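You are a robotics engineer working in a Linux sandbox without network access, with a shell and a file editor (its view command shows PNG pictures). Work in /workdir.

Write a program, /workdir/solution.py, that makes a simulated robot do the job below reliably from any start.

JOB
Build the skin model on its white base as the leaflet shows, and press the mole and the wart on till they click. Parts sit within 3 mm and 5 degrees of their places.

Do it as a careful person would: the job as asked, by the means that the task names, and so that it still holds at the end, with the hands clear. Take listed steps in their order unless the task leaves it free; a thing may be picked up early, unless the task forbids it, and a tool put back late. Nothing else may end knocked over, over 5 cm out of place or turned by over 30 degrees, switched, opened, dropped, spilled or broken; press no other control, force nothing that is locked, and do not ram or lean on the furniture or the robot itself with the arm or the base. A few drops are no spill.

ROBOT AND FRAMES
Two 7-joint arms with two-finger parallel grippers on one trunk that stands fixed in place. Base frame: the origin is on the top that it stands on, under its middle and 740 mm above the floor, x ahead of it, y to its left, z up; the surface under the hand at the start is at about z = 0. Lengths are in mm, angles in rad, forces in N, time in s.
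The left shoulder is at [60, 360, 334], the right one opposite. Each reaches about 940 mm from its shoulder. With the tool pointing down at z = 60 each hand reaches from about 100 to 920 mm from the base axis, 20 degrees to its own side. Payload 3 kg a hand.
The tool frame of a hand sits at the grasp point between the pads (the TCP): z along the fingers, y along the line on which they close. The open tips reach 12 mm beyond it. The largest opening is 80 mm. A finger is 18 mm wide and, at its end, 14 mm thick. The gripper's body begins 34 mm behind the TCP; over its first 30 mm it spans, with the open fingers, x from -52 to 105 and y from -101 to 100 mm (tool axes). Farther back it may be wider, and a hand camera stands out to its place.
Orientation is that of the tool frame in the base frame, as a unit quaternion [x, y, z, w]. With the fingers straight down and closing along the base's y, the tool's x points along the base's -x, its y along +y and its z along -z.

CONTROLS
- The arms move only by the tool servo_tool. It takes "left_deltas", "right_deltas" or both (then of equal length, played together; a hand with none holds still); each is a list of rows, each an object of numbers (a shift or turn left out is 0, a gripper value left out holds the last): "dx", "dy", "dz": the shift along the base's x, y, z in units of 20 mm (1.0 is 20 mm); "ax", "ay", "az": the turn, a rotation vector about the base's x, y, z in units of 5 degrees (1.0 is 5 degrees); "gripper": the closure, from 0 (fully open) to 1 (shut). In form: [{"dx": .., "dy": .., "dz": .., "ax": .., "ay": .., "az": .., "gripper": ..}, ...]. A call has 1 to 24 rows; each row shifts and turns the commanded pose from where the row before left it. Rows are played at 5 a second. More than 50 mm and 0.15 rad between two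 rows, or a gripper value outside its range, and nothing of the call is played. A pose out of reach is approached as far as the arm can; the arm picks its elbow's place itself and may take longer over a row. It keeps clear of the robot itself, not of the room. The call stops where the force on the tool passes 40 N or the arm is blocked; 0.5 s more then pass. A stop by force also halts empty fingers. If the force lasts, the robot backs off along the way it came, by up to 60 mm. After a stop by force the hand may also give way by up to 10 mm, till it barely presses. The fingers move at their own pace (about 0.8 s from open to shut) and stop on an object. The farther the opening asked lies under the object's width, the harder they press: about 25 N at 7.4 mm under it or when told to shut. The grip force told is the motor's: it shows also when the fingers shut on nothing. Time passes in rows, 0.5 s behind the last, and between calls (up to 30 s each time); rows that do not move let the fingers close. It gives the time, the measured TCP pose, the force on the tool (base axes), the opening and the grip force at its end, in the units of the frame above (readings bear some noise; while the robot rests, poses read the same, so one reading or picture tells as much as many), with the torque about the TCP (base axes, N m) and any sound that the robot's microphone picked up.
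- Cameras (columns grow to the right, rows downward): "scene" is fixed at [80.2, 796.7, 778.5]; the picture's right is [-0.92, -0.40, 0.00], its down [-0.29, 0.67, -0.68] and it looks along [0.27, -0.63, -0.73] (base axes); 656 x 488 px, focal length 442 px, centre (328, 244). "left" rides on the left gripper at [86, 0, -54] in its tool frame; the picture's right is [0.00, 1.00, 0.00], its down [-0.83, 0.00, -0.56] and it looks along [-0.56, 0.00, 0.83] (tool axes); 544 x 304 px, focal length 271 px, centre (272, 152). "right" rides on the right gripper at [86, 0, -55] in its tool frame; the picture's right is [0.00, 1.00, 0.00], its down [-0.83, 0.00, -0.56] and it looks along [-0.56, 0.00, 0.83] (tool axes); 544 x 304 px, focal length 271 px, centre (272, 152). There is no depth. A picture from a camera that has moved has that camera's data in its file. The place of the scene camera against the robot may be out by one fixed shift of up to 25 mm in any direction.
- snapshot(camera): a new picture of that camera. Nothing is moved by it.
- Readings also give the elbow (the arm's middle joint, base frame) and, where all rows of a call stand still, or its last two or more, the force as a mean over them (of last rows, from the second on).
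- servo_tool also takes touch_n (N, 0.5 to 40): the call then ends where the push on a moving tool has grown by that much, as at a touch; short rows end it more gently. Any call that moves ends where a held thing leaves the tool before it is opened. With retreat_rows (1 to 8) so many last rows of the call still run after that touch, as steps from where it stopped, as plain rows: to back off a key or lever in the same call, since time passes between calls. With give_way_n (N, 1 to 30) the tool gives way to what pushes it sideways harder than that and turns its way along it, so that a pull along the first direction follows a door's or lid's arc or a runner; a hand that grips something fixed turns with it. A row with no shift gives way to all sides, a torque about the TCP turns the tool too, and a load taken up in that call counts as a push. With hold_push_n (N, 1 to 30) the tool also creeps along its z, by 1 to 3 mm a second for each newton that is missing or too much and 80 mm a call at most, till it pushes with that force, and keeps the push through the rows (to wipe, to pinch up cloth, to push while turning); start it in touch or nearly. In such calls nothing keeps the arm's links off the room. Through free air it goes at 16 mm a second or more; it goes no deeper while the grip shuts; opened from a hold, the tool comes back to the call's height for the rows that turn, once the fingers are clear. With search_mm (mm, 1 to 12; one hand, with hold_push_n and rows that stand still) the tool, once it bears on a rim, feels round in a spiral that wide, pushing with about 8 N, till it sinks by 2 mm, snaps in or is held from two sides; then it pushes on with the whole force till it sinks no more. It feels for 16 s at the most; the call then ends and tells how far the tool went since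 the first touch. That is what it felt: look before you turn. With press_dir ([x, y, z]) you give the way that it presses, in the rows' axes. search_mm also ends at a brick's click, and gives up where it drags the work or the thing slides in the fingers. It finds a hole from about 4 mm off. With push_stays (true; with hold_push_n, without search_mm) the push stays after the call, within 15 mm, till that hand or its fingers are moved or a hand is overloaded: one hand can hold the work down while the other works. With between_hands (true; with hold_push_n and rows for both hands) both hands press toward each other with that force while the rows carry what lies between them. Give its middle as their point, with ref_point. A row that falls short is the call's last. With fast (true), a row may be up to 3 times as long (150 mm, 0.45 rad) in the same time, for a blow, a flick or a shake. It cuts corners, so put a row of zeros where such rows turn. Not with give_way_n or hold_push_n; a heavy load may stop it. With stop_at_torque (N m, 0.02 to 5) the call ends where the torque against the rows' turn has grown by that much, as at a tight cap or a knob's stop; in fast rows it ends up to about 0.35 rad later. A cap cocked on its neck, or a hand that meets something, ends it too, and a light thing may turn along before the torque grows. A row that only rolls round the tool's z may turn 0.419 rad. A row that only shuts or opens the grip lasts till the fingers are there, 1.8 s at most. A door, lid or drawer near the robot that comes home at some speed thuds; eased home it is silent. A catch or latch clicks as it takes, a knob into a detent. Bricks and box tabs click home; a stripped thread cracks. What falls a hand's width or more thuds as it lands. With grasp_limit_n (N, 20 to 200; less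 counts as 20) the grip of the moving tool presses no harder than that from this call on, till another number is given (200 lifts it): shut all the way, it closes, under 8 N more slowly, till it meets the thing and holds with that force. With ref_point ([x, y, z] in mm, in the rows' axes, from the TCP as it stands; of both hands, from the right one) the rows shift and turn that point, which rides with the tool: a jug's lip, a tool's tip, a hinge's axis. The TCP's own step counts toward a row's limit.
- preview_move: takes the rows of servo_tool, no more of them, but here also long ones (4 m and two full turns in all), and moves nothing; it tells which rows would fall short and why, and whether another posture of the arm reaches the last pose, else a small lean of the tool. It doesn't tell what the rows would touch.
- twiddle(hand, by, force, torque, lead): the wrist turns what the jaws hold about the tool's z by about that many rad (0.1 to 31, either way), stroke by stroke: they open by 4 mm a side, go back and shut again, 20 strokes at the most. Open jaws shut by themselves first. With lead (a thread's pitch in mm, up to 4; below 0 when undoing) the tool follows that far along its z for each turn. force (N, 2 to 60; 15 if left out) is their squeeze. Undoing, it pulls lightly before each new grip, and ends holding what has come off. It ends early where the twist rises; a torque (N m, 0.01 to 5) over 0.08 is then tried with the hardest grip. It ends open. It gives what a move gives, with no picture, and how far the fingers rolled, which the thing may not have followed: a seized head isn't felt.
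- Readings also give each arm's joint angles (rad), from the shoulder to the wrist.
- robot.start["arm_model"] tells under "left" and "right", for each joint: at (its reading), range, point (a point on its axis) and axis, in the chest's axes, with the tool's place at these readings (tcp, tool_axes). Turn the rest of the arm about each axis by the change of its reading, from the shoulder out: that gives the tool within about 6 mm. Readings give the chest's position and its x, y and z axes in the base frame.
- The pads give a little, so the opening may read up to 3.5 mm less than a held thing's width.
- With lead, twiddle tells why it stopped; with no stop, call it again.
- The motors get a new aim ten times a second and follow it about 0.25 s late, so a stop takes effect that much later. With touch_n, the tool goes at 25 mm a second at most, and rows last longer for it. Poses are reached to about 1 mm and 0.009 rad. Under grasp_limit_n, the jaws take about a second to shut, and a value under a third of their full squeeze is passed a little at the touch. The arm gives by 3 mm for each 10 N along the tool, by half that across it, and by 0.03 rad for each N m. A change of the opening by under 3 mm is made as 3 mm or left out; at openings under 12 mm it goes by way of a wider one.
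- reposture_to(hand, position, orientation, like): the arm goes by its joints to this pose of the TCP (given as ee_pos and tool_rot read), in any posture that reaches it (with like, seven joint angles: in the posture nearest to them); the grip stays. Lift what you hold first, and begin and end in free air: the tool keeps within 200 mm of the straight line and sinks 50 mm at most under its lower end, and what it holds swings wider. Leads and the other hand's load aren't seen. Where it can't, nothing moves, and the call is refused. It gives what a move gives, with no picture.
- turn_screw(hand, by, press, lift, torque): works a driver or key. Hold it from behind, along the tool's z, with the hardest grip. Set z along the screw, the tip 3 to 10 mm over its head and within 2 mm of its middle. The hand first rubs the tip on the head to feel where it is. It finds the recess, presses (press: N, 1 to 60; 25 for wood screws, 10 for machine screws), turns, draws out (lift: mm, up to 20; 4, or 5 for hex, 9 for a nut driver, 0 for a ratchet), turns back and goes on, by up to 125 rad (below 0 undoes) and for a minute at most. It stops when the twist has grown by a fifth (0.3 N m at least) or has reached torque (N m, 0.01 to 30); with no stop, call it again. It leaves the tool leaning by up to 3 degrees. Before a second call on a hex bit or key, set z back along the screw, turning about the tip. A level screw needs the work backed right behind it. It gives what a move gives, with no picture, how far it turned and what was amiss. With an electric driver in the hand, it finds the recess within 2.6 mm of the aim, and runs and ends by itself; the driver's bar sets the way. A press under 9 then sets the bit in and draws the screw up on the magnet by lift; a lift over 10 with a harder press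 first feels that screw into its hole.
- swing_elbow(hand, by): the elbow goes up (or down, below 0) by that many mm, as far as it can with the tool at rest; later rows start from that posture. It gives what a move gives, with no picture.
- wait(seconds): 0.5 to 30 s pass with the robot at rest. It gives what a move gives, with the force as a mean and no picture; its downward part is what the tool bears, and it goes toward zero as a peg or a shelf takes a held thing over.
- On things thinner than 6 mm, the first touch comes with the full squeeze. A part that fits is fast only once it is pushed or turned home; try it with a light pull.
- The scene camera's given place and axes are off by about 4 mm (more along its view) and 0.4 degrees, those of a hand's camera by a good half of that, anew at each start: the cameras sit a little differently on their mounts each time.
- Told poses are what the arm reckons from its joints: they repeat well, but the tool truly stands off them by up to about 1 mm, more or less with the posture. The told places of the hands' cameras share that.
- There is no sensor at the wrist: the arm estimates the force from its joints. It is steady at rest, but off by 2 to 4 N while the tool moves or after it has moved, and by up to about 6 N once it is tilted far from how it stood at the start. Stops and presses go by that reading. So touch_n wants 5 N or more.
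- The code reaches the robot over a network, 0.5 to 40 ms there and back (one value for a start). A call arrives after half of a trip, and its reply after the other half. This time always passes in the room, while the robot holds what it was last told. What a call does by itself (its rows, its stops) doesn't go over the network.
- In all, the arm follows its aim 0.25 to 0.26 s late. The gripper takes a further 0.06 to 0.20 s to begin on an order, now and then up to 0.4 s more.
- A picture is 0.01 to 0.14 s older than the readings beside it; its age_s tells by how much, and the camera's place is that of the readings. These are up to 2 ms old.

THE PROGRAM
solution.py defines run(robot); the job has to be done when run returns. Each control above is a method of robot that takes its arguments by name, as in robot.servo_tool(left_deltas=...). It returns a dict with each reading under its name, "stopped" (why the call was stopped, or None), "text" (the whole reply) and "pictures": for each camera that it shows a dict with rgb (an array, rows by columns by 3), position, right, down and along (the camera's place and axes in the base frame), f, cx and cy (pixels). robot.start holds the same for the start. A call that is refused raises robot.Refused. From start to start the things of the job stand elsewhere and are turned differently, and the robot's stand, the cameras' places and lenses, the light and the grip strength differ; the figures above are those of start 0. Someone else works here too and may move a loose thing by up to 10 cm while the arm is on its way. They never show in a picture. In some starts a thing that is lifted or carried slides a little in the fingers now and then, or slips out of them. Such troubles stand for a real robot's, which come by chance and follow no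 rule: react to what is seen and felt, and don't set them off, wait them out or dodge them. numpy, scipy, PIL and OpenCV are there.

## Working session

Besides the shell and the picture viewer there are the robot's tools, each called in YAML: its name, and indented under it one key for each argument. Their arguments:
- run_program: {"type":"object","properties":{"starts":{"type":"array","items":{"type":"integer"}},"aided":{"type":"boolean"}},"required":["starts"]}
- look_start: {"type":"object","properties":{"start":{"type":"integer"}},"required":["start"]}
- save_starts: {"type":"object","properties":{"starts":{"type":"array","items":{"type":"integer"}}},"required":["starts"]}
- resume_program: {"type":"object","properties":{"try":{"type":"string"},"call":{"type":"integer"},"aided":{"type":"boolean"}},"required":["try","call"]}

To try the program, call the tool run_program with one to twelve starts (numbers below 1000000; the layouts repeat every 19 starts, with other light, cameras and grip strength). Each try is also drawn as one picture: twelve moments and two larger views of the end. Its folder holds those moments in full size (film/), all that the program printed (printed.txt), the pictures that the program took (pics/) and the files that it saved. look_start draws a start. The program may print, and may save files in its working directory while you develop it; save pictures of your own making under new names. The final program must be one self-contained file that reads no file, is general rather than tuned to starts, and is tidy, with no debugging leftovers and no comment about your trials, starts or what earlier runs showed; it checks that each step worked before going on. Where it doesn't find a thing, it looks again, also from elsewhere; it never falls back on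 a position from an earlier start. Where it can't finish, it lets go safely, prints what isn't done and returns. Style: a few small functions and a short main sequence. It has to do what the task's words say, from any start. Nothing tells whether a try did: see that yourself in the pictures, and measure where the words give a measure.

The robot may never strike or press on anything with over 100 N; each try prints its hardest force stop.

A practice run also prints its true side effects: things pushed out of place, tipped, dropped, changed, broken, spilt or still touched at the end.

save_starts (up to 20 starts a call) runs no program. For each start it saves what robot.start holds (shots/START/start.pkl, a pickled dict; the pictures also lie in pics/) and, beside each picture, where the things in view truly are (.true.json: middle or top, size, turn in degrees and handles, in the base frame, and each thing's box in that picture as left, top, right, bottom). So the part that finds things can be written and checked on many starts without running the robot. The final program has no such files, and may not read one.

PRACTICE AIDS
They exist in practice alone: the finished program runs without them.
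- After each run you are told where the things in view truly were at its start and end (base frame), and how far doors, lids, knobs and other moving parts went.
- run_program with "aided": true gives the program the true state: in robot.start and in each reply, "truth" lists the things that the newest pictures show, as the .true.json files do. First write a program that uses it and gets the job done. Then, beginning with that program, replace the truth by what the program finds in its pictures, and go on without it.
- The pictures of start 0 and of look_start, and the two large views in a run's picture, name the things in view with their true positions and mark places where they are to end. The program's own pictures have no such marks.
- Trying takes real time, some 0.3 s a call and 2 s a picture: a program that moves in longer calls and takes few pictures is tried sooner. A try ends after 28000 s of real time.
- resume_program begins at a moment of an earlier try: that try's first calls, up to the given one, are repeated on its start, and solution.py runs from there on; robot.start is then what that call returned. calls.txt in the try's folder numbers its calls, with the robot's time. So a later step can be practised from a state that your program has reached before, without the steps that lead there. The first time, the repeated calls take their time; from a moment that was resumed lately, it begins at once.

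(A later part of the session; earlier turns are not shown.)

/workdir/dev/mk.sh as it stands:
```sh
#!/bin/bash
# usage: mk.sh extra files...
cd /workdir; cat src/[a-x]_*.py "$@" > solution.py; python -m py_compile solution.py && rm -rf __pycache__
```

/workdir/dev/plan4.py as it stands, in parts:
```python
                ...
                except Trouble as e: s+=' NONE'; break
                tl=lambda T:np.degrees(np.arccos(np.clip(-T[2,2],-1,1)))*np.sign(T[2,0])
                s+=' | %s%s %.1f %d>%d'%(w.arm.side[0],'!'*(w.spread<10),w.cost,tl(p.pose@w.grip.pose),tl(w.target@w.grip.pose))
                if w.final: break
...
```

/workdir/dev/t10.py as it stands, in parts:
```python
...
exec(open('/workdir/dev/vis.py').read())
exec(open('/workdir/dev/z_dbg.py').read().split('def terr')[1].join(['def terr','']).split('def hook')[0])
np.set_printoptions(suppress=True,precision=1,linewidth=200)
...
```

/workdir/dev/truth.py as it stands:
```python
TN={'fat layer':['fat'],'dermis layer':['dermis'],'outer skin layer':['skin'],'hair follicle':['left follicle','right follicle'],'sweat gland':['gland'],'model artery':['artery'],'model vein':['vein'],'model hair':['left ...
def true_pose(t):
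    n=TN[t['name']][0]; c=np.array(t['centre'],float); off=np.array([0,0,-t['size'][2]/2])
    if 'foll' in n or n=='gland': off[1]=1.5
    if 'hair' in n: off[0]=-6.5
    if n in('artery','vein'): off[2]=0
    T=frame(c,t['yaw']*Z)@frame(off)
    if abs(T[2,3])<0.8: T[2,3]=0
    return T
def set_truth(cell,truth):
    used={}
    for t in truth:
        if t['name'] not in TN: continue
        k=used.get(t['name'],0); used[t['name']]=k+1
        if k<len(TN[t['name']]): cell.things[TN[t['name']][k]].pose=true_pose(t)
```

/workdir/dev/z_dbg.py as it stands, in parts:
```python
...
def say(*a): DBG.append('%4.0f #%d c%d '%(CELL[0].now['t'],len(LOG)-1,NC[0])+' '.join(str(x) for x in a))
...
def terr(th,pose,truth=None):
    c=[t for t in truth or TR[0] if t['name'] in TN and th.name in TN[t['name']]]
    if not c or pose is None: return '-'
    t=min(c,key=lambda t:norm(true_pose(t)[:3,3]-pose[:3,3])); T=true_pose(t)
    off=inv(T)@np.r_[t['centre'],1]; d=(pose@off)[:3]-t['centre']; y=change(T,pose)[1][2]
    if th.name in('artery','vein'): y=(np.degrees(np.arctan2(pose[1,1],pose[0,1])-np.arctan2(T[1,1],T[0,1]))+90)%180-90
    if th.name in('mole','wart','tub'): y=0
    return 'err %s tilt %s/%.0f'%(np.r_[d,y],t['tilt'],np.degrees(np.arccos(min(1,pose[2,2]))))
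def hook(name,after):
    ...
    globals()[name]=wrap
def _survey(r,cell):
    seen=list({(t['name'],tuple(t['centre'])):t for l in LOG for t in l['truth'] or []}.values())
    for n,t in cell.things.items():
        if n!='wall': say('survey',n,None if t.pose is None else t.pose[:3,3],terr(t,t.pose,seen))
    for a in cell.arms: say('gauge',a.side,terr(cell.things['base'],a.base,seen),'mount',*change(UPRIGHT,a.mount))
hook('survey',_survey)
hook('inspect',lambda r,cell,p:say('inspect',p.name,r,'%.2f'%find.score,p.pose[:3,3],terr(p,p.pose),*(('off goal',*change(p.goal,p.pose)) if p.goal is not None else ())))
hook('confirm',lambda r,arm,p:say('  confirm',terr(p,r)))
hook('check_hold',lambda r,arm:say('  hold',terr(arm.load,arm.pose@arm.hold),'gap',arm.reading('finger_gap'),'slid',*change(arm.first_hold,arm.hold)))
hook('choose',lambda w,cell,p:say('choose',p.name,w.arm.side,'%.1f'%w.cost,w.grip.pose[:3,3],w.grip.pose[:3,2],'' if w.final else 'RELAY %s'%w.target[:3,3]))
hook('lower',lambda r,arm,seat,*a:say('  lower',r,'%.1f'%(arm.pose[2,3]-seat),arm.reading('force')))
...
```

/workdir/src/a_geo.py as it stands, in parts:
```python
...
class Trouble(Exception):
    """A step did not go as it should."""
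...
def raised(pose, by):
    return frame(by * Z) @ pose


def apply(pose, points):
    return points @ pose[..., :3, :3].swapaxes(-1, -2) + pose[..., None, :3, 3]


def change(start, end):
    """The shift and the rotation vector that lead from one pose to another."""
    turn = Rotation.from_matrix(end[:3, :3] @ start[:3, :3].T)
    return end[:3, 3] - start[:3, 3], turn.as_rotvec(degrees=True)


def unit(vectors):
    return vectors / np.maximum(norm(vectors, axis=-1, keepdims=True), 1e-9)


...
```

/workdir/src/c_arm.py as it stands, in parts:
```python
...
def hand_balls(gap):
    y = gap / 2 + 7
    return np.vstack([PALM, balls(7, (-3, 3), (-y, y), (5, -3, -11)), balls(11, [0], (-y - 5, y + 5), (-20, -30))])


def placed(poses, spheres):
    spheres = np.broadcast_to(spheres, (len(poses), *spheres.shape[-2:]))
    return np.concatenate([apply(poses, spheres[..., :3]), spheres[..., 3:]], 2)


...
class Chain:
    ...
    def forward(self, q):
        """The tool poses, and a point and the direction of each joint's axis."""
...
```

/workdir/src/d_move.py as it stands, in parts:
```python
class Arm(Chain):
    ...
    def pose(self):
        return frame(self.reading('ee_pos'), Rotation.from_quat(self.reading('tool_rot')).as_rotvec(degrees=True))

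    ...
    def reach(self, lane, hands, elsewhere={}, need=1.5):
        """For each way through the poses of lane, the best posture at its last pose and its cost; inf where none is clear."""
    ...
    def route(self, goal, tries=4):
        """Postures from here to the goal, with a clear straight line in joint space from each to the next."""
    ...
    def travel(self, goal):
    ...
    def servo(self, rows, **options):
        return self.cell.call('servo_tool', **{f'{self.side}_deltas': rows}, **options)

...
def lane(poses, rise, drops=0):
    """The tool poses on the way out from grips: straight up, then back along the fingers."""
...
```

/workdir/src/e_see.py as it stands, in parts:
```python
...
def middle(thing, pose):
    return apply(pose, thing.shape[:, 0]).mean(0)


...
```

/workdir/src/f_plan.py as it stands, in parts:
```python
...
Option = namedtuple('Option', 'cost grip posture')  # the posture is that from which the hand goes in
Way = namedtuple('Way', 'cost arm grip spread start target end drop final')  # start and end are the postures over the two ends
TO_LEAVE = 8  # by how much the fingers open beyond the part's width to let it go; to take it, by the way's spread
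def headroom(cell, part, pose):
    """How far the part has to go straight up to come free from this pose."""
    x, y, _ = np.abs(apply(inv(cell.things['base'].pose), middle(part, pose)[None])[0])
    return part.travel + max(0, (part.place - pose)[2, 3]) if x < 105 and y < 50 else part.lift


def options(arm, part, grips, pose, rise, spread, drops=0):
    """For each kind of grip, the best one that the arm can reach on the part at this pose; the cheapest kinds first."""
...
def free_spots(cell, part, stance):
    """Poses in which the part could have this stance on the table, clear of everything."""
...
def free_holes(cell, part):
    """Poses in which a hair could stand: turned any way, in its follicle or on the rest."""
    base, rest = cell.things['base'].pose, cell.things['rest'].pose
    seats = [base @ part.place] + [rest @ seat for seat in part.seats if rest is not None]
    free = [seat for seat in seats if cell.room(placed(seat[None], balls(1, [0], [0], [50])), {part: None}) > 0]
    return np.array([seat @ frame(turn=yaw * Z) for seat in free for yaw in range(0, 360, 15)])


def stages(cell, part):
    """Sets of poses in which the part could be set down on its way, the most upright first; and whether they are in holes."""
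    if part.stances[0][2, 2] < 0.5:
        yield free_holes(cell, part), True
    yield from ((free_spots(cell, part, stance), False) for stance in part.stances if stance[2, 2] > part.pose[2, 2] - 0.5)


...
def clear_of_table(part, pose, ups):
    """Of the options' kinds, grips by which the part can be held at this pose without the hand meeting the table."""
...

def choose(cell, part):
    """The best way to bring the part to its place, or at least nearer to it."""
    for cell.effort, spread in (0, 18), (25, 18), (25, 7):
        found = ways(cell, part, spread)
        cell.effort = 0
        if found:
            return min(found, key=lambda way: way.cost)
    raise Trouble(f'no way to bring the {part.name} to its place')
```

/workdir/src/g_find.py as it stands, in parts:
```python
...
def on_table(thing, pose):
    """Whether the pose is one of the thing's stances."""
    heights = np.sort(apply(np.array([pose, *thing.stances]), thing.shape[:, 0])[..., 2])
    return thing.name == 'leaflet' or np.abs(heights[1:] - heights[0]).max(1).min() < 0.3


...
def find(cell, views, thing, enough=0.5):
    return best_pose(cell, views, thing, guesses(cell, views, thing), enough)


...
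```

```bash
cd /workdir && python - <<'EOF'
def rep(a,b):
    global s
    assert s.count(a)>=1,a
    s=s.replace(a,b)
p='src/f_plan.py'; s=open(p).read()
rep(s[s.index('def stages('):s.index('def choose(')],'''def clear_of_table(pose, grips):
    """The grips in which the hand stays above the table with the part at this pose, the cheapest first."""
    hands = placed(pose @ np.reshape([grip.pose for grip in grips], (-1, 4, 4)), hand_balls(40))
    return sorted((grip for grip, hand in zip(grips, hands) if (hand[:, 2] - hand[:, 3]).min() > 1), key=lambda grip: grip.cost)


def stages(cell, part):
    """Sets of poses in which the part could be set down on its way, the best first. With each, the grips that lead on to a better one."""
    sets = [free_holes(cell, part)] if part.stances[0][2, 2] < 0.5 else []
    sets += [free_spots(cell, part, stance) for stance in part.stances if stance[2, 2] > part.pose[2, 2] - 0.5]
    better = []
    for spots in filter(len, sets):
        yield spots, clear_of_table(spots[0], better)
        better = better + clear_of_table(spots[0], part.grips + part.turning)


def stage_costs(arm, part, spots, choices, spread, in_holes=False):
    """For each spot, the best of the first few options: its cost, the option and its posture."""
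    choices = list(choices)[:600 // len(spots)]
    tools = (spots[:, None] @ np.array([choice.grip.pose for choice in choices])).reshape(-1, 4, 4)
    hands = np.tile([hand_balls(choice.grip.width + spread) for choice in choices], (len(spots), 1, 1))
    postures, costs = arm.reach(lane(tools, part.lift, [choice.grip.drop * in_holes for choice in choices] * len(spots)), hands, {part: None})
    costs = costs.reshape(len(spots), -1) + [choice.cost for choice in choices]
    best = costs.argmin(1)
    return costs.min(1), [choices[i] for i in best], postures.reshape(len(spots), -1, 7)[np.arange(len(spots)), best]


def relays(part, ups, onwards, spread, spots):
    """Ways to set the part down at one of the spots, such that an arm can take it on from there by one of its onward options."""
    grips = {grip.kind: grip for grip in clear_of_table(spots[0], part.grips + part.turning)[::-1]}
    downs = {arm: [up._replace(grip=grips[kind]) for kind, up in ups[arm].items() if kind in grips] for arm in ups}
    if any(downs.values()) and any(onwards.values()):
        onward = np.min([stage_costs(arm, part, spots, choices, 18)[0] for arm, choices in onwards.items() if choices], 0)
        in_holes = not on_table(part, spots[0])
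        for arm in (arm for arm in downs if downs[arm]):
            costs, best, postures = stage_costs(arm, part, raised(spots, 1), downs[arm], TO_LEAVE, in_holes)
            i = np.argmin(costs + onward)
            up, down = ups[arm][best[i].grip.kind], best[i].grip
            yield Way(costs[i] + onward[i], arm, up.grip, spread, up.posture, spots[i] @ down.pose @ inv(up.grip.pose), postures[i], down.drop * in_holes, False)


def ways(cell, part, spread):
    grips, drops = part.grips + part.turning * part.upset, [grip.drop for grip in part.grips]
    ups = {arm: options(arm, part, grips, part.pose, headroom(cell, part, part.pose), spread) for arm in cell.arms}
    homes = {arm: options(arm, part, part.grips, arm.base @ part.place, part.travel, TO_LEAVE, drops) for arm in cell.arms}
    found = [Way(up.cost + home.cost, arm, up.grip, spread, up.posture, arm.base @ part.place @ home.grip.pose @ inv(up.grip.pose), home.posture, up.grip.drop, True)
             for arm in cell.arms for kind, up in ups[arm].items() if (home := homes[arm].get(kind))]
    for spots, turning in [] if any(way.cost < 9 for way in found) else stages(cell, part):
        onwards = {arm: [Option(0, grip, None) for grip in turning] or homes[arm].values() for arm in cell.arms}
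        found += [way for way in relays(part, ups, onwards, spread, spots) if way.cost < np.inf]
        if found:
            break
    return found


''')
open(p,'w').write(s)
EOF
export OMP_NUM_THREADS=1; (python dev/plan4.py 3 skin,gland,hair,mole > /tmp/a.txt 2>&1 ) & python dev/plan4.py 15 'left foll',hair,wart > /tmp/b.txt 2>&1; wait; cat /tmp/a.txt /tmp/b.txt | cut -c1-200
```

```text
3 gland st1 [301. 205.] | r 4.5 38>38 up[-1  0  0] z14 | l 6.0 57>-32 up[0 0 1] z0 | r 2.9 0>0 12s
3 gland st2 [362. 135.] | l 4.7 45>45 up[1 0 0] z14 | r 6.3 57>-32 up[0 0 1] z0 | r 2.9 0>0 12s
3 gland st3 [317. 296.] | l 7.3 57>-32 up[0 0 1] z0 | r 2.9 0>0 6s
3 gland st4 [286. 193.] | r 6.0 -32>57 up[-1  0  0] z14 | r 6.0 -32>57 up[0 0 1] z0 | r 2.9 0>0 9s
3 gland st5 [298. 264.] | l 5.6 -32>57 up[-1  0  0] z14 | r 6.7 -32>57 up[0 0 1] z0 | r 2.9 0>0 8s
3 skin st1 [429. 219.] | r 6.3 57>-32 4s
3 skin st2 [379. 190.] | l 9.1 -45>45 up[0 0 1] z0 | r 3.5 0>0 16s
3 skin st3 [292. 278.] | l 4.9 33>-57 up[-1  0  0] z80 | l 3.2 90>0 10s
3 skin st4 [418. 197.] | l 5.1 32>-57 up[-1  0  0] z80 | l 3.6 90>0 9s
3 skin st5 [370. 187.] | r 4.8 45>-45 up[-1  0  0] z80 | l 3.8 90>0 11s
3 left hair st0 [445. -27.] | l 8.3 -24>66 up[0 0 1] z65 | r 2.6 0>0 8s
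3 left hair st1 [392.   6.] NONE 5s
3 right hair st0 [ 297. -133.] | r 11.4 0>90 up[0 0 1] z8 | r 2.6 0>0 7s
3 right hair st1 [ 377. -143.] | r 8.1 -24>66 up[0 0 1] z8 | r 2.6 0>0 7s
3 mole st1 [356.  94.] | r 7.8 -32>57 up[0 0 1] z0 | r 2.9 0>0 16s
3 mole st2 [397. 218.] | l 7.7 -33>57 up[ 0 -1  0] z10 | r 8.3 -32>57 up[0 0 1] z0 | r 3.0 0>0 28s
15 left follicle st1 [363. 293.] | l 6.3 57>-32 up[0 0 1] z0 | r 2.8 0>0 7s
15 left follicle st2 [297.  81.] | l 4.3 45>45 up[1 0 0] z14 | r 5.9 -32>57 up[0 0 1] z0 | r 2.9 0>0 14s
15 left follicle st3 [327. 100.] | l 5.8 -32>57 up[-1  0  0] z14 | l 6.4 57>-32 up[0 0 1] z0 | r 2.8 0>0 10s
15 left follicle st4 [457.  56.] | l 6.3 -33>57 up[0 0 1] z0 | r 2.9 0>0 7s
15 left follicle st5 [294.  97.] | l 5.4 57>-32 up[1 0 0] z14 | r 6.0 -32>57 up[0 0 1] z0 | r 2.9 0>0 11s
15 left hair st0 [374.   9.] | r 8.9 -24>66 up[0 0 1] z8 | r 2.7 0>0 5s
15 left hair st1 [452. 186.] | r 7.9 -24>66 up[0 0 1] z8 | r 2.6 0>0 6s
15 right hair st0 [388. 327.] | r 9.3 11>-78 up[0 0 1] z65 | r 2.6 0>0 7s
15 right hair st1 [492. -26.] NONE 3s
15 wart st1 [384. 210.] | l 8.4 -32>57 up[0 0 1] z0 | r 3.3 0>0 20s
15 wart st2 [406. 174.] | l 7.5 57>-33 up[1 0 0] z10 | r 8.3 -32>57 up[0 0 1] z0 | r 3.3 0>0 29s
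```

```bash
cd /workdir && cat > dev/butter.py <<'EOF'

# development only: drop parts on purpose
DROPPED={}; _put=put; BR=[None]
def put(way,part):
    arm=way.arm
    if BR[0] is None: BR[0]=np.random.default_rng(int(abs(arm.cell.robot.start['left_ee_pos'][0])*10)+SEED)
    rng=BR[0]
    if way.final and any(k in part.name for k in DROP) and part.name not in DROPPED and sys._getframe(1).f_code.co_name!='let_go':
        DROPPED[part.name]=1; part.goal=way.target; R=arm.route(way.end); R=np.vstack([np.linspace(a,b,3+int(20*np.abs(a-b).max())) for a,b in zip(R,R[1:])])
        k=int(np.clip(rng.uniform(-.25,1.0),0,.98)*(len(R)-1))
        if k: arm.travel(R[k])
        P=arm.forward(R[k:k+2])[0]; d=unit((P[1]-P[0])[:3,3])*rng.uniform(0,1.0); row=dict(dx=d[0],dy=d[1],dz=max(0,d[2]),ax=rng.normal(0,.4),ay=rng.normal(0,.4),az=rng.normal(0,.4))
        say('BUTTER',part.name,(arm.pose@arm.hold)[:3,3])
        arm.servo([dict(row,gripper=max(0,1-(way.grip.width+14)/80))]+[row]*2); arm.servo([{}]*2)
        raise Trouble('the held thing left the tool (on purpose)')
    _put(way,part)
_install2=install
def install(cell,part):
    try: _install2(cell,part)
    except Trouble as e:
        say('FAILED',part.name,e); print('FAILED',part.name,e)
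        if part.name in('fat','dermis','skin'): raise
EOF
python - <<'EOF'
p='/workdir/dev/z_dbg.py'; s=open(p).read()
s=s.replace("""    off=inv(T)@np.r_[t['centre'],1]; d=(pose@off)[:3]-t['centre']; y=change(T,pose)[1][2]
""","""    d=apply(pose,(th.hull.min(0)+th.hull.max(0))[None]/2)[0]-t['centre']; y=change(T,pose)[1][2] if t['tilt']<20 else 0
    if th.name in('base','rest','leaflet'): d=(pose@inv(T)@np.r_[t['centre'],1])[:3]-t['centre']
""")
s=s.replace("t=min(c,key=lambda t:norm(true_pose(t)[:3,3]-pose[:3,3]))","t=min(c,key=lambda t:norm(t['centre']-middle(th,pose)))")
s=s.replace("np.degrees(np.arccos(min(1,pose[2,2])))","np.degrees(np.arccos(np.clip(pose[2,2],-1,1)))")
s=s.replace("""'%.2f'%find.score,p.pose[:3,3],""","""'%.2f'%find.score,middle(p,p.pose),*(['up',p.pose[2,:3]] if p.upset else []),""")
s=s.replace("""w.grip.pose[:3,3],w.grip.pose[:3,2],'' if w.final else 'RELAY %s'%w.target[:3,3]""","""w.grip.pose[:3,3],'tilt %d>%d'%(tl(p.pose@w.grip.pose),tl(w.target@w.grip.pose)),'tight'*(w.spread<10),'' if w.final else 'RELAY %s up %s'%(w.target[:3,3],w.target[2,:3])""")
s=s.replace("def _survey(","tl=lambda T:np.degrees(np.arccos(np.clip(-T[2,2],-1,1)))*np.sign(T[2,0])\ndef _survey(")
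open(p,'w').write(s)
EOF
echo "DROP=('fat','artery','vein','dermis','foll','gland','skin','hair','mole','wart'); SEED=0" > /tmp/cfg.py; bash dev/mk.sh dev/truth.py dev/z_dbg.py /tmp/cfg.py dev/butter.py
```

```text
(no output)
```

run_program:
  starts: [3,15,17,5]
  aided: true

```text
start 3: the program ran to its end; ended at 3307 s after 1871 calls; force stops 1, the hardest at 40 N; side effects: none; picture: runs/023_start3/film.png
truly, at the start (base frame, mm): fat layer middle [243.0, 261.0, 15.0], turned 1.0 degrees; dermis layer middle [480.0, -462.0, 22.0], turned -33.0 degrees; outer skin layer middle [420.0, 257.0, 7.0], turned -83.0 degrees; hair follicle middle [409.0, -281.0, 17.0], turned 113.0 degrees; hair follicle middle [385.0, 553.0, 17.0], turned 145.0 degrees; sweat gland middle [365.0, 370.0, 17.0], turned -13.0 degrees; model artery middle [482.0, -221.0, 20.0], turned -92.0 degrees; model vein middle [481.0, -266.0, 20.0], turned -92.0 degrees; model hair middle [485.0, -319.0, 56.0], turned -32.0 degrees; model hair middle [483.0, -363.0, 56.0], turned -32.0 degrees; model mole middle [354.0, 234.0, 8.0], turned -73.0 degrees; model wart middle [423.0, -86.0, 8.0], turned 145.0 degrees; leaflet middle [657.0, -11.0, 133.0], turned -92.0 degrees; model parts rest middle [480.0, -287.0, 16.0], turned -92.0 degrees; model wipes tub middle [749.0, -550.0, 70.0], turned -102.0 degrees; skin model base middle [276.0, 50.0, 58.0], turned -90.0 degrees
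truly, at the end (base frame, mm): fat layer middle [284.0, 50.0, 33.0], turned -90.0 degrees; dermis layer middle [283.0, 50.0, 70.0], turned -90.0 degrees; outer skin layer middle [283.0, 50.0, 99.0], turned -89.0 degrees; hair follicle middle [268.0, 90.0, 75.0], turned -90.0 degrees; hair follicle middle [270.0, 10.0, 75.0], turned -90.0 degrees; model hair middle [448.0, -234.0, 3.0], turned -10.0 degrees; model hair middle [480.0, -229.0, 11.0], turned -135.0 degrees; model mole middle [293.0, 118.0, 115.0], turned 78.0 degrees; model wart middle [294.0, -17.0, 115.0], turned 174.0 degrees
 the tool (on purpose).
Once more, as no way to bring the left hair to its place.
Once more, as no way to bring the left hair to its place.
Once more, as no way to bring the left hair to its place.
Once more, as no way to bring the left hair to its place.
Once more, as no way to bring the left hair to its place.
Once more, as no way to bring the left hair to its place.
Once more, as no way to bring the left hair to its place.
Once more, as no way to bring the left hair to its place.
FAILED left hair the left hair could not be put in its place
Once more, as the held thing left the tool (on purpose).
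Once more, as the fingers missed the right hair.
Once more, as no way to bring the right hair to its place.
Once more, as no way to bring the right hair to its place.
Once more, as no way to bring the right hair to its place.
Once more, as no way to bring the right hair to its place.
Once more, as no way to bring the right hair to its place.
Once more, as no way to bring the right hair to its place.
Once more, as no way to bring the right hair to its place.
FAILED right hair the right hair could not be put in its place
Once more, as the held thing left the tool (on purpose).
Once more, as the mole does not go in.
Once more, as the mole does not go in.
Once more, as the held thing left the tool (on purpose).
Once more, as no way to bring the left hair to its place.
Once more, as no way to bring the left hair to its place.
Once more, as no way to bring the left hair to its place.
Once more, as no way to bring the left hair to its place.
Once more, as no way to bring the left hair to its place.
Once more, as no way to bring the left hair to its place.
Once more, as no way to bring the left hair to its place.
Once more, as no way to bring the left hair to its place.
Once more, as no way to bring the left hair to its place.
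FAILED left hair the left hair could not be put in its place
Once more, as no way to bring the right hair to its place.
Once more, as no way to bring the right hair to its place.
Once more, as no way to bring the right hair to its place.
Once more, as no way to bring the right hair to its place.
Once more, as no way to bring the right hair to its place.
Once more, as no way to bring the right hair to its place.
Once more, as no way to bring the right hair to its place.
Once more, as no way to bring the right hair to its place.
Once more, as no way to bring the right hair to its place.
FAILED right hair the right hair could not be put in its place

start 15: the program ran to its end; ended at 2949 s after 1705 calls; force stops 0; side effects: w skin dermis was dropped, not set down; w skin fat was dropped, not set down; picture: runs/023_start15/film.png
truly, at the start (base frame, mm): fat layer middle [185.0, 641.0, 15.0], turned 49.0 degrees; dermis layer middle [231.0, 37.0, 22.0], turned -24.0 degrees; outer skin layer middle [444.0, 213.0, 7.0], turned 1.0 degrees; hair follicle middle [378.0, 90.0, 17.0], turned 14.0 degrees; hair follicle middle [482.0, 428.0, 17.0], turned -48.0 degrees; sweat gland middle [365.0, 434.0, 17.0], turned 154.0 degrees; model artery middle [421.0, -10.0, 20.0], turned -56.0 degrees; model vein middle [446.0, -47.0, 20.0], turned -56.0 degrees; model hair middle [481.0, -87.0, 56.0], turned 4.0 degrees; model hair middle [506.0, -124.0, 56.0], turned 4.0 degrees; model mole middle [344.0, 618.0, 8.0], turned -5.0 degrees; model wart middle [315.0, -112.0, 8.0], turned -46.0 degrees; model parts rest middle [458.0, -65.0, 16.0], turned -56.0 degrees; leaflet middle [683.0, 290.0, 133.0], turned -84.0 degrees; model wipes tub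 middle [749.0, -350.0, 70.0], turned -102.0 degrees; skin model base middle [276.0, 250.0, 58.0], turned -90.0 degrees
truly, at the end (base frame, mm): fat layer middle [284.0, 251.0, 33.0], turned -90.0 degrees; dermis layer middle [284.0, 250.0, 70.0], turned -90.0 degrees; outer skin layer middle [284.0, 251.0, 99.0], turned -90.0 degrees; model artery middle [287.0, 271.0, 48.0], turned -90.0 degrees; model vein middle [289.0, 231.0, 48.0], turned 90.0 degrees; model hair middle [273.0, 203.0, 114.0], turned -91.0 degrees; model hair middle [328.0, 160.0, 3.0], turned -176.0 degrees; model mole middle [294.0, 319.0, 115.0], turned -51.0 degrees; model wart middle [295.0, 183.0, 115.0], turned -161.0 degrees
Once more, as the held thing left the tool (on purpose).
Once more, as the held thing left the tool (on purpose).
Once more, as the held thing left the tool (on purpose).
Once more, as the held thing left the tool (on purpose).
Once more, as the dermis has moved.
Once more, as the held thing left the tool (on purpose).
Once more, as the held thing left the tool (on purpose).
Once more, as the held thing left the tool (on purpose).
Once more, as the held thing left the tool (on purpose).
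Once more, as the held thing left the tool (on purpose).
Once more, as no way to bring the left hair to its place.
Once more, as no way to bring the left hair to its place.
Once more, as no way to bring the left hair to its place.
Once more, as no way to bring the left hair to its place.
Once more, as no way to bring the left hair to its place.
Once more, as no way to bring the left hair to its place.
Once more, as no way to bring the left hair to its place.
Once more, as no way to bring the left hair to its place.
FAILED left hair the left hair could not be put in its place
Once more, as the held thing left the tool (on purpose).
Once more, as the held thing left the tool (on purpose).
Once more, as the held thing left the tool (on purpose).
Once more, as no way to bring the left hair to its place.
Once more, as no way to bring the left hair to its place.
Once more, as no way to bring the left hair to its place.
Once more, as no way to bring the left hair to its place.
Once more, as no way to bring the left hair to its place.
Once more, as no way to bring the left hair to its place.
Once more, as no way to bring the left hair to its place.
Once more, as no way to bring the left hair to its place.
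Once more, as no way to bring the left hair to its place.
FAILED left hair the left hair could not be put in its place

start 17: the program ran to its end; ended at 1880 s after 1062 calls; force stops 0; side effects: w skin fat was dropped, not set down; w skin outer was dropped, not set down; w skin dermis was dropped, not set down; picture: runs/023_start17/film.png
truly, at the start (base frame, mm): fat layer middle [136.0, 681.0, 15.0], turned 49.0 degrees; dermis layer middle [262.0, 13.0, 22.0], turned -107.0 degrees; outer skin layer middle [343.0, 462.0, 7.0], turned -156.0 degrees; hair follicle middle [413.0, 185.0, 17.0], turned 140.0 degrees; hair follicle middle [469.0, 442.0, 17.0], turned -92.0 degrees; sweat gland middle [272.0, 607.0, 17.0], turned 72.0 degrees; model artery middle [387.0, -55.0, 20.0], turned -83.0 degrees; model vein middle [393.0, -99.0, 20.0], turned -83.0 degrees; model hair middle [405.0, -151.0, 56.0], turned -23.0 degrees; model hair middle [411.0, -195.0, 56.0], turned -23.0 degrees; model mole middle [572.0, 587.0, 8.0], turned -100.0 degrees; model wart middle [503.0, -66.0, 8.0], turned 68.0 degrees; skin model base middle [276.0, 250.0, 58.0], turned -90.0 degrees; leaflet middle [650.0, 246.0, 133.0], turned -87.0 degrees; model parts rest middle [395.0, -120.0, 16.0], turned -83.0 degrees
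truly, at the end (base frame, mm): fat layer middle [284.0, 250.0, 33.0], turned -90.0 degrees; dermis layer middle [284.0, 250.0, 70.0], turned -90.0 degrees; outer skin layer middle [398.0, 248.0, 7.0], turned -89.0 degrees; hair follicle middle [270.0, 290.0, 75.0], turned -90.0 degrees; hair follicle middle [270.0, 210.0, 75.0], turned -91.0 degrees; sweat gland middle [270.0, 250.0, 75.0], turned 90.0 degrees; model artery middle [285.0, 270.0, 48.0], turned 90.0 degrees; model vein middle [289.0, 231.0, 48.0], turned 90.0 degrees; model hair middle [406.0, -157.0, 56.0], turned -41.0 degrees; model hair middle [411.0, -199.0, 56.0], turned -23.0 degrees; model mole middle [572.0, 587.0, 8.0], turned -100.0 degrees; model wart middle [503.0, -66.0, 8.0], turned 68.0 degrees; skin model base middle [276.0, 250.0, 58.0], turned -90.0 degrees; leaflet middle [650.0, 246.0, 133.0], turned -87.0 degrees; model parts rest middle [396.0, -124.0, 16.0], turned -83.0 degrees
Once more, as the held thing left the tool (on purpose).
Once more, as the held thing left the tool (on purpose).
Once more, as the right arm falls short.
Once more, as the held thing left the tool (on purpose).
Once more, as the held thing left the tool (on purpose).
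Once more, as the right arm stopped: stopped (right hand): the held thing left the tool; the commanded pose is now the measured one.
Once more, as the held thing left the tool (on purpose).
Once more, as the held thing left the tool (on purpose).
Once more, as the held thing left the tool (on purpose).
Once more, as no way to bring the gland to its place.
Once more, as the held thing left the tool (on purpose).
Once more, as no way to bring the skin to its place.
Once more, as no way to bring the skin to its place.
Once more, as no way to bring the skin to its place.
Once more, as no way to bring the skin to its place.
Once more, as no way to bring the skin to its place.
Once more, as no way to bring the skin to its place.
Once more, as no way to bring the skin to its place.
FAILED skin the skin could not be put in its place
Stopped, as the skin could not be put in its place. Not done: skin, left hair, right hair, mole, wart.

start 5: the program ran to its end; ended at 970 s after 516 calls; force stops 0; side effects: none; picture: runs/023_start5/film.png
truly, at the start (base frame, mm): fat layer middle [230.0, 211.0, 15.0], turned 24.0 degrees; dermis layer middle [528.0, -319.0, 22.0], turned 95.0 degrees; outer skin layer middle [455.0, 134.0, 7.0], turned 148.0 degrees; hair follicle middle [442.0, -163.0, 17.0], turned 11.0 degrees; hair follicle middle [408.0, 323.0, 17.0], turned -15.0 degrees; sweat gland middle [448.0, -86.0, 17.0], turned 134.0 degrees; model artery middle [439.0, -355.0, 20.0], turned -100.0 degrees; model vein middle [431.0, -399.0, 20.0], turned -100.0 degrees; model hair middle [427.0, -452.0, 56.0], turned -40.0 degrees; model hair middle [420.0, -496.0, 56.0], turned -40.0 degrees; model mole middle [497.0, 248.0, 8.0], turned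 70.0 degrees; model wart middle [385.0, -269.0, 8.0], turned -34.0 degrees; leaflet middle [673.0, 16.0, 133.0], turned -87.0 degrees; model parts rest middle [427.0, -420.0, 16.0], turned -100.0 degrees; skin model base middle [276.0, -50.0, 58.0], turned -90.0 degrees
truly, at the end (base frame, mm): fat layer middle [283.0, -49.0, 33.0], turned -90.0 degrees; dermis layer middle [62.0, -56.0, 22.0], turned -109.0 degrees; outer skin layer middle [455.0, 134.0, 7.0], turned 148.0 degrees; hair follicle middle [442.0, -163.0, 17.0], turned 11.0 degrees; hair follicle middle [408.0, 323.0, 17.0], turned -15.0 degrees; sweat gland middle [448.0, -86.0, 17.0], turned 134.0 degrees; model artery middle [284.0, -29.0, 48.0], turned 90.0 degrees; model vein middle [284.0, -69.0, 48.0], turned 90.0 degrees; model hair middle [427.0, -452.0, 56.0], turned -40.0 degrees; model hair middle [420.0, -496.0, 56.0], turned -40.0 degrees; model mole middle [497.0, 248.0, 8.0], turned 70.0 degrees; model wart middle [385.0, -269.0, 8.0], turned -34.0 degrees; skin model base middle [276.0, -50.0, 58.0], turned -90.0 degrees
Once more, as the held thing left the tool (on purpose).
Once more, as the held thing left the tool (on purpose).
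Once more, as the held thing left the tool (on purpose).
Once more, as the held thing left the tool (on purpose).
Once more, as no clear way for the right arm.
Once more, as no clear way for the right arm.
Once more, as no clear way for the right arm.
Once more, as no clear way for the right arm.
Once more, as no clear way for the right arm.
Once more, as the fingers missed the dermis.
Once more, as no clear way for the right arm.
Once more, as no clear way for the right arm.
FAILED dermis the dermis could not be put in its place
Stopped, as the dermis could not be put in its place. Not done: dermis, left follicle, gland, right follicle, skin, left hair, right hair, mole, wart.
```

```bash
cd /workdir; cat > dev/brief.sh <<'EOF'
#!/bin/bash
# brief.sh run [pattern]: the main lines of a run's log
grep -vE "survey|gauge|  confirm|  hold|TROUBLE in (put|pick|locate)|  lower True|stop sink|DONE|heard .*snap" /workdir/runs/$1/dbg.txt | grep -E "${2:-.}" | sed -E 's/ +/ /g; s/\[ /[/g; s/ \]/]/g; s/\.([] ])/\1/g; s/-0([] ])/0\1/g; s/ c[0-9]+ / /; s/^ ?[0-9]+ //' | cut -c1-${3:-135} | awk '{k=$2 $3 $4 $5; if(k!=p2||k!~/TROUBLE|inspect/||n<2)print; n=(k==p2)?n+1:0; p2=p1; p1=k}'
EOF
chmod +x dev/brief.sh; dev/brief.sh 023_start3 'BUTTER|RELAY|TROUBLE|False|up |stop|FAILED' | head -70
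```

```text
#27 BUTTER fat [278.5 152.1 150]
#34 inspect fat True 0.91 [358.8 201.6 23.9] up [0.1 -0.1 -1] err [-0.2 -0.4 -0.1 0] tilt 173/173 off goal [73 151.7 20.8] [-80.7 153.8
#34 choose fat right 5.7 [-20 0 8] tilt 32>-63 RELAY [450 85 80] up [-1 0 0]
#43 inspect fat True 0.92 [449.8 98.7 80] up [-1 0 0] err [-0.2 -0.3 0 0] tilt 90/90
#56 BUTTER artery [309.7 33.8 131.2]
#63 inspect artery True 0.93 [368 71.7 7] up [0 0 1] err [0 -0.3 0 -0.1] tilt 3/0 off goal [84.3 1.8 -41.1] [0 0 43.8]
#76 BUTTER vein [368.9 -58.4 129.6]
#83 inspect vein True 0.93 [369.2 -62.8 7] up [0 0 1] err [-0.8 -0.8 0 0.5] tilt 7/0 off goal [85 -92.5 -41.1] [10.6 -7 -67.5]
#98 BUTTER dermis [485.9 -233.8 146.8]
#105 inspect dermis True 0.83 [482.5 -223.1 39.2] up [0 0 1] err [-0.5 -0.1 0.2 0.2] tilt 0/0 off goal [198.4 -272.7 -30.8] [0.1 -0.1 3
#118 BUTTER left follicle [357.3 -9.5 130.7]
#125 inspect left follicle True 0.88 [367.9 2.5 16.6] up [0 0 1] err [-0.2 -0.2 -0.4 0] tilt 0/0 off goal [95.8 -87.2 -58.5] [-0.3 -0.2
#138 BUTTER gland [327.5 198.4 157.1]
#145 inspect gland True 0.88 [328 198.8 17] up [0 0 1] err [0.6 0 0 -0.2] tilt 0/0 off goal [55.7 149.1 -58.1] [0 0 30.6]
#152 inspect gland False 0.00 [272.2 49.6 75.1] err [-0.4 -0.4 0.1 0.2] tilt 0/0 off goal [0 0 0] [0 0 0]
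#163 BUTTER right follicle [385.1 551 79.5]
#170 inspect right follicle True 0.89 [385.5 545.5 17] up [0 0 1] err [0.4 -0.1 0 0.6] tilt 0/0 off goal [113.6 535.7 -58] [-0.1 0 -121
#181 inspect gland False 0.81 [272.4 49.6 73.6] err [-0.2 -0.4 -1.4 0.4] tilt 0/0 off goal [0.2 -0.1 -1.4] [0 -0.1 0.2]
#186 inspect gland False 0.00 [272.4 49.6 73.6] err [-0.2 -0.4 -1.4 0.4] tilt 0/0 off goal [0.2 -0.1 -1.4] [0 -0.1 0.2]
#193 inspect gland True 0.81 [273.1 50.3 74.5] up [0 0 1] err [0.4 0.3 -0.6 0.6] tilt 0/3 off goal [1.6 0.6 -0.5] [-0.2 -2.5 0.4]
#199 BUTTER skin [404 236.1 103.4]
#206 inspect skin True 0.91 [409.7 235.8 7] up [0 0 1] err [-0.3 -0.2 0 -0.2] tilt 0/0 off goal [125.6 186.1 -92.1] [0 0 17.5]
#219 BUTTER left hair [454.6 -134.6 173.3]
#226 inspect left hair True 0.76 [484.2 -227 9.8] up [0.3 -1 0] err [-0.6 -2 -3.2 0] tilt 90/90 off goal [180.6 -277.9 -55.9] [25.2 90.
#226 TROUBLE in choose no way to bring the left hair to its place
#230 inspect left hair True 0.82 [484.1 -226.6 11.6] up [0.7 -0.7 0] err [-0.1 -1.1 0.2 0] tilt 90/91 off goal [179.9 -278.1 -55] [3 98
#230 TROUBLE in choose no way to bring the left hair to its place
#254 FAILED left hair the left hair could not be put in its place
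#260 BUTTER right hair [369.4 -148.8 200.5]
#267 inspect right hair True 0.93 [434.6 -235.1 3.2] up [0 1 0] err [-1.5 -0.9 0.2 0] tilt 90/90 off goal [168.5 -195.3 -61.8] [61.9 -7
#267 choose right hair left 8.4 [0 13 54] tilt 24>-66 tight RELAY [272 9.8 65] up [0 0 1]
#270 stop grasp stopped in row 1 (left hand): the force on the tool passed its limit at 40 N (the readings are from after the [(array([
#274 inspect right hair True 0.75 [443.8 -236 4] up [-0.1 1 0] err [-0.4 -0.9 0.5 0] tilt 90/89 off goal [178.3 -196.3 -61.4] [64.6 -68
#274 TROUBLE in choose no way to bring the right hair to its place
#278 inspect right hair True 0.75 [443.8 -236 3.8] up [0 1 0] err [-0.3 -0.9 0.7 0] tilt 90/90 off goal [178.3 -196.3 -61.3] [62.2 -72.
#278 TROUBLE in choose no way to bring the right hair to its place
#298 FAILED right hair the right hair could not be put in its place
#304 BUTTER mole [364.9 322.7 98.7]
#311 inspect mole True 0.88 [268.9 305.5 10.8] up [-1 0 0] err [3 0.8 2.8 0] tilt 180/90 off goal [-34.3 184.3 -96.3] [-27.7 85.7 4.2]
#311 choose mole left 8.0 [-7 0 18] tilt 57>-32 RELAY [450 150 0] up [0 0 1]
#316 lower False 4.9 [1 0.8 -0.6]
#317 lower False 6.8 [2.2 -0.2 0.2]
#318 lower False 7.2 [2 -0.6 1.9]
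#319 lower False 7.0 [2.6 -0.1 -0.2]
#320 lower False 6.8 [2.3 0.9 1.4]
#325 inspect mole True 0.84 [435.8 161.7 10.8] up [-1 0 0] err [1.4 -1.9 2.8 0] tilt 180/90
#325 choose mole left 7.4 [-7 0 18] tilt -32>57 RELAY [400 150 0] up [0 0 1]
#330 lower False 5.6 [0.3 0.8 1.3]
#331 lower False 5.5 [1 1 1]
#332 lower False 5.3 [1.7 0.9 1.2]
#333 lower False 5.4 [0.8 -0.2 1.1]
#334 lower False 5.3 [0.1 0.2 1.2]
#335 lower False 5.4 [0.7 -0.4 1.6]
#336 lower False 5.4 [1.9 -0.7 1.8]
#337 lower False 5.2 [0.1 0.2 2.1]
#338 lower False 5.5 [0.3 -0.3 3.5]
#339 lower False 4.9 [1 -0.4 1.5]
#344 inspect mole True 0.89 [431.3 160.2 10.8] up [-1 0 0] err [-1.5 -2.1 2.8 0] tilt 180/90
#344 choose mole left 8.5 [-7 0 18] tilt -32>57 RELAY [350 300 0] up [0 0 1]
#349 lower False 4.4 [1.2 1.3 0.3]
#350 lower False 4.4 [0.6 0.8 2.7]
#351 lower False 4.4 [-0.4 1.1 0.6]
#352 lower False 4.3 [-0.4 -0.4 0.9]
#353 lower False 4.3 [-0.6 2.4 0.9]
#354 lower False 4.5 [0.1 -0.2 2.2]
#355 lower False 4.5 [0.8 3.3 0.2]
#356 lower False 4.2 [-1.6 1 1.3]
#357 lower False 4.3 [-1 -0.1 -0.1]
#358 lower False 4.1 [1.4 1.2 0]
#359 stop put stopped in row 1 (left hand): the arm was blocked; the commanded pose is now the measured one [(array([428.3, 153.2, 19.2
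```

```bash
cd /workdir && dev/brief.sh 023_start3 'BUTTER|RELAY|TROUBLE|t .* False|up |stop|FAILED' 120| sed -n '/#359/,$p' | grep -v "hair" | grep -v "lower False" | head -20; for n in 15 17 5; do echo == $n; dev/brief.sh 023_start$n 'BUTTER|RELAY|TROUBLE|False|up |stop|FAILED' | sed -E 's/ off goal.*//; s/inspect //' | cut -c1-110 | head -48; done
```

```text
#359 stop put stopped in row 1 (left hand): the arm was blocked; the commanded pose is now the measured one [(array([428
#363 inspect mole True 0.87 [435.5 161.9 6] up [0 0 -1] err [-0.5 -0.1 0.1 0] tilt 180/180
#363 choose mole left 7.1 [-6.1 -3.5 -2] tilt -32>57 RELAY [392.9 -157.1 10.8] up [-0.9 -0.5 0]
#372 inspect mole True 0.81 [396.5 -148.4 10.8] up [-1 0 0] err [-0.9 0.2 -0.2 0] tilt 90/90
#372 choose mole right 7.4 [-7 0 18] tilt -32>57 RELAY [400 -50 0] up [0 0 1]
#381 inspect mole True 0.93 [400.2 -49 10] up [0 0 1] err [-0.8 -1 0 0] tilt 0/0
#392 BUTTER wart [422.7 -86.3 80.9]
#399 inspect wart True 0.93 [422.6 -86.7 10] up [0 0 1] err [-0.4 -0.7 0 0] tilt 0/0 off goal [128.2 -68.4 -107] [0 0 -1
== 15
#27 BUTTER fat [368.9 472.5 191.8]
#34 fat True 0.90 [432.5 515.3 15] up [0 0 -1] err [0.5 0.3 0 0] tilt 180/180
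#34 choose fat left 5.3 [-20 0 8] tilt 26>-63 RELAY [450 365 80] up [-1 0 0]
#43 fat True 0.91 [449.9 350.5 80] up [-1 0 0] err [-0.1 0.5 0 0] tilt 90/90
#43 choose fat left 5.3 [0 0 26] tilt 90>0 RELAY [450 300 0] up [0 0 1]
#52 fat True 0.92 [450.8 300.1 15] up [0 0 1] err [0.8 0.1 0 0] tilt 0/0
#65 BUTTER artery [313.6 228.3 110.7]
#72 artery True 0.88 [353.5 142 7] up [0 0 1] err [-0.5 0 0 0.5] tilt 133/0
#85 BUTTER vein [307.2 206.1 137]
#92 vein True 0.88 [390.4 197.9 20.5] up [0 0 1] err [0.4 -0.1 -0.5 1] tilt 143/0
#107 BUTTER dermis [273.4 190.9 186.9]
#114 dermis True 0.83 [149.3 133.4 25.4] up [0 -1 0] err [0.3 0.4 0.4 0] tilt 90/88
#114 choose dermis right 6.6 [0 -17 22] tilt 1>90 RELAY [300 -272 80] up [-1 0 0]
#123 dermis False 0.59 [435.4 -104.9 41.9] up [0.1 0.9 0.4] err [-0.6 1.1 0.9 0] tilt 63/63
#130 dermis True 0.79 [436.2 -105.8 42.1] up [0.1 0.9 0.5] err [0.2 0.2 1.1 0] tilt 63/63
#130 choose dermis left 6.3 [-20 17 22] tilt 47>-57 RELAY [300 72 80] up [-1 0 0]
#133 TROUBLE in confirm the dermis has moved
#137 dermis True 0.82 [427.2 -103.8 31.9] up [0.1 -0.1 1] err [0.2 0.2 -0.1 0.7] tilt 9/9
#137 choose dermis right 6.4 [-20 0 36] tilt -38>-32 RELAY [450 -350 0] up [0 0 1]
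#146 dermis True 0.83 [448.7 -349.1 22] up [0 0 1] err [-0.3 -0.1 0 0.9] tilt 0/0
#159 BUTTER left follicle [501.6 437.6 76.1]
#166 left follicle True 0.89 [470.8 401 14.5] up [1 0 0] err [0.6 -0.4 0.5 0] tilt 90/90
#166 choose left follicle left 4.6 [6.3 -1.6 17] tilt 0>0 RELAY [562 112 14.3] up [1 0 0]
#175 left follicle True 0.90 [550.1 100.2 14.8] up [1 0 0] err [0.3 0 0.8 0] tilt 90/90
#175 choose left follicle left 5.8 [6.3 -1.6 26] tilt 56>-32 RELAY [450 100 0] up [0 0 1]
#197 BUTTER gland [346.2 378.3 107.6]
#204 gland True 0.90 [279 575.5 14.3] up [1 0 0] err [0.8 0.4 0.3 0] tilt 90/90
#204 choose gland left 6.5 [6.3 -1.6 26] tilt 57>-32 RELAY [450 150 0] up [0 0 1]
#213 gland True 0.87 [450.9 150.6 16.9] up [0 0 1] err [-0.1 0 -0.1 1] tilt 0/0
#226 BUTTER right follicle [280.9 202.3 154.8]
#233 right follicle True 0.91 [110.3 182 11.5] up [0 1 0] err [-0.7 0 -0.1 0] tilt 90/90
#233 choose right follicle right 6.1 [6.3 6.5 17] tilt -32>57 RELAY [262 -112 14.3] up [1 0 0]
#242 right follicle True 0.90 [252 -99.7 14.3] up [1 0 0] err [0.8 0.2 0.3 0] tilt 90/90
#242 choose right follicle right 7.5 [6.3 -1.6 26] tilt 52>-38 RELAY [450 100 0] up [0 0 1]
#268 BUTTER skin [444.3 213.2 78.9]
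#275 skin True 0.91 [445 206.4 7.2] up [0 0 1] err [0 0.4 0.2 0.4] tilt 0/0
#288 BUTTER left hair [337.7 239.9 171.8]
#295 left hair True 0.66 [332.8 158.3 3.2] up [0 -1 0] err [-0.1 -0.3 0.2 0] tilt 90/90
#295 TROUBLE in choose no way to bring the left hair to its place
#299 left hair True 0.70 [332.8 158.5 3.2] up [0 -1 0] err [0 -0.1 0.2 0] tilt 90/90
#299 TROUBLE in choose no way to bring the left hair to its place
#323 FAILED left hair the left hair could not be put in its place
#329 BUTTER right hair [395.2 104.3 143.5]
#336 right hair True 0.93 [469.3 84.6 3.2] up [0 1 0] err [0.6 -0.4 0.2 0] tilt 90/90
#336 choose right hair left 7.8 [0 13 54] tilt -24>66 RELAY [272.5 209.8 65.2] up [0 0 1]
#345 right hair True 0.72 [271.6 209.8 115.5] up [0.1 0 1] err [-1.1 -1 0.2 0.4] tilt 5/8
#350 lower False 39.7 [-2 0.7 -0.2]
#359 BUTTER mole [359 633.3 75]
== 17
#47 BUTTER fat [385.1 412.6 220.2]
#54 fat True 0.92 [367.6 381.7 15.4] up [0 0 1] err [-0.4 0.7 0.4 0.1] tilt 0/0
#67 BUTTER artery [361.1 105.3 129.1]
#74 artery True 0.93 [359.1 129.8 7] up [0 0 1] err [0.1 0.8 0 0.5] tilt 41/0
#90 BUTTER vein [380.6 26.9 121.4]
#97 vein True 0.91 [378.2 55 7] up [0 0 1] err [0.2 0 0 0.2] tilt 155/0
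#112 BUTTER dermis [276.7 77.1 150.4]
#119 dermis True 0.79 [319.6 82.7 25.2] up [0 -1 0] err [-0.4 0.7 0.2 0] tilt 90/90
#119 choose dermis left 4.6 [-20 -17 22] tilt -44>45 RELAY [234.4 -115.6 80] up [-1 0 0]
#128 dermis True 0.88 [250.3 -99.4 80] up [-1 0 0] err [-0.7 -0.4 0 0] tilt 90/90
#132 stop put stopped (right hand): the held thing left the tool; the commanded pose is now the measured one [
#139 dermis True 0.87 [157 -89.4 22] up [0 0 1] err [0 -0.4 0 0.2] tilt 0/0
#152 BUTTER left follicle [295 278.2 142.5]
#159 left follicle True 0.83 [294.4 278.7 109.2] up [0 0 1] err [-0.2 0.2 0.2 0.6] tilt 0/1
#172 BUTTER gland [254.6 605.8 66.2]
#179 gland True 0.90 [349.2 591.2 14.6] up [0.1 0 1] err [-0.2 -0.8 -2.4 0] tilt 180/3
#186 gland False 0.00 [272.1 250.2 75.3] err [-0.5 0.2 0.3 0] tilt 180/0
#197 BUTTER right follicle [445.1 331.1 115.7]
#204 right follicle True 0.92 [520.2 322 12.6] up [0 1 0] err [0.2 0 1 0] tilt 90/91
#204 choose right follicle right 7.8 [0 6.5 26] tilt -28>63 RELAY [400 150 0] up [0 0 1]
#213 right follicle True 0.90 [400 151 17.3] up [0 0 1] err [-0.2 0.1 0.2 0.2] tilt 0/1
#224 gland False 0.00 [270.7 251.8 74.5] err [-1.9 1.8 -0.5 0] tilt 180/0
#229 gland False 0.00 [273 249.9 73.3] err [0.3 -0.1 -1.7 0] tilt 180/0
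#236 gland False 0.37 [270.8 250.4 75.3] up [0 0 1] err [-1.8 0.4 0.3 0] tilt 180/2
#250 gland False 0.09 [270.8 250.4 75.3] up [0 0 1] err [-1.8 0.4 0.3 0] tilt 180/2
#264 gland True 0.71 [272.8 252.5 74.5] up [-0.1 0 1] err [0.2 2.5 -0.5 0] tilt 180/4
#264 TROUBLE in choose no way to bring the gland to its place
#268 gland True 0.60 [273.6 251.7 74.8] up [0 0.1 1] err [1 1.7 -0.3 0] tilt 180/3
#270 choose skin left 6.1 [0 0 20] tilt -22>-22 RELAY [450 250 0] up [0 0 1]
#281 BUTTER skin [321.4 256.2 157.7]
#288 skin True 0.90 [397.8 248.7 7] up [0 0 -1] err [-0.2 0.7 0 0] tilt 180/180
#288 TROUBLE in choose no way to bring the skin to its place
#292 skin True 0.87 [397.8 248.6 7] up [0 0 -1] err [-0.2 0.6 0 0] tilt 180/180
#292 TROUBLE in choose no way to bring the skin to its place
#296 skin True 0.88 [397.6 248.5 7] up [0 0 -1] err [-0.4 0.5 0 0] tilt 180/180
#296 TROUBLE in choose no way to bring the skin to its place
#300 skin True 0.88 [397.7 248.6 7] up [0 0 -1] err [-0.3 0.6 0 0] tilt 180/180
#312 skin True 0.90 [398.1 248 7] up [0 0 -1] err [0.1 0 0 0] tilt 180/180
#312 TROUBLE in choose no way to bring the skin to its place
#312 FAILED skin the skin could not be put in its place
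== 5
#37 BUTTER fat [229.4 210.5 78.7]
#44 fat True 0.93 [239.3 206.9 14.3] up [0 0 1] err [-1.7 -0.1 -0.7 -0.2] tilt 0/0
#57 BUTTER artery [298.4 -55.1 128.9]
#64 artery True 0.91 [164.1 -14.4 7] up [0 0 1] err [0.1 0.6 0 -0.4] tilt 10/0
#77 BUTTER vein [314.6 -137.2 162.2]
#84 vein True 0.92 [453.2 -232.1 7] up [0 0 1] err [-0.8 0.9 0 0.1] tilt 77/0
#99 BUTTER dermis [288.5 -53.1 176.1]
#106 dermis True 0.75 [61.8 -55.8 22] up [0 0 1] err [-0.2 0.2 0 -0.4] tilt 0/0
#106 choose dermis right 10.0 [20 0 42] tilt 24>24 RELAY [450 0 0] up [0 0 1]
#110 dermis True 0.68 [62.1 -55.9 22] up [0 0 1] err [0.1 0.1 0 -0.3] tilt 0/0
#110 choose dermis right 10.1 [20 0 42] tilt 24>24 RELAY [450 0 0] up [0 0 1]
#114 dermis True 0.69 [62.2 -55.9 22] up [0 0 1] err [0.2 0.1 0 -0.4] tilt 0/0
#114 choose dermis right 10.1 [20 0 42] tilt 24>24 RELAY [450 0 0] up [0 0 1]
#118 dermis True 0.69 [62.2 -55.9 22] up [0 0 1] err [0.2 0.1 0 -0.4] tilt 0/0
#118 choose dermis right 10.1 [20 0 42] tilt 24>24 RELAY [450 0 0] up [0 0 1]
#122 dermis True 0.76 [61.8 -55.8 22] up [0 0 1] err [-0.2 0.2 0 -0.4] tilt 0/0
#122 choose dermis right 10.0 [20 0 42] tilt 24>24 RELAY [450 0 0] up [0 0 1]
#126 dermis True 0.69 [62.2 -55.8 22] up [0 0 1] err [0.2 0.2 0 -0.4] tilt 0/0
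#126 choose dermis right 10.2 [20 0 42] tilt 24>24 RELAY [450 0 0] up [0 0 1]
#129 TROUBLE in no clear way for the right arm
#129 TROUBLE in no clear way for the right arm
#129 FAILED dermis the dermis could not be put in its place
```

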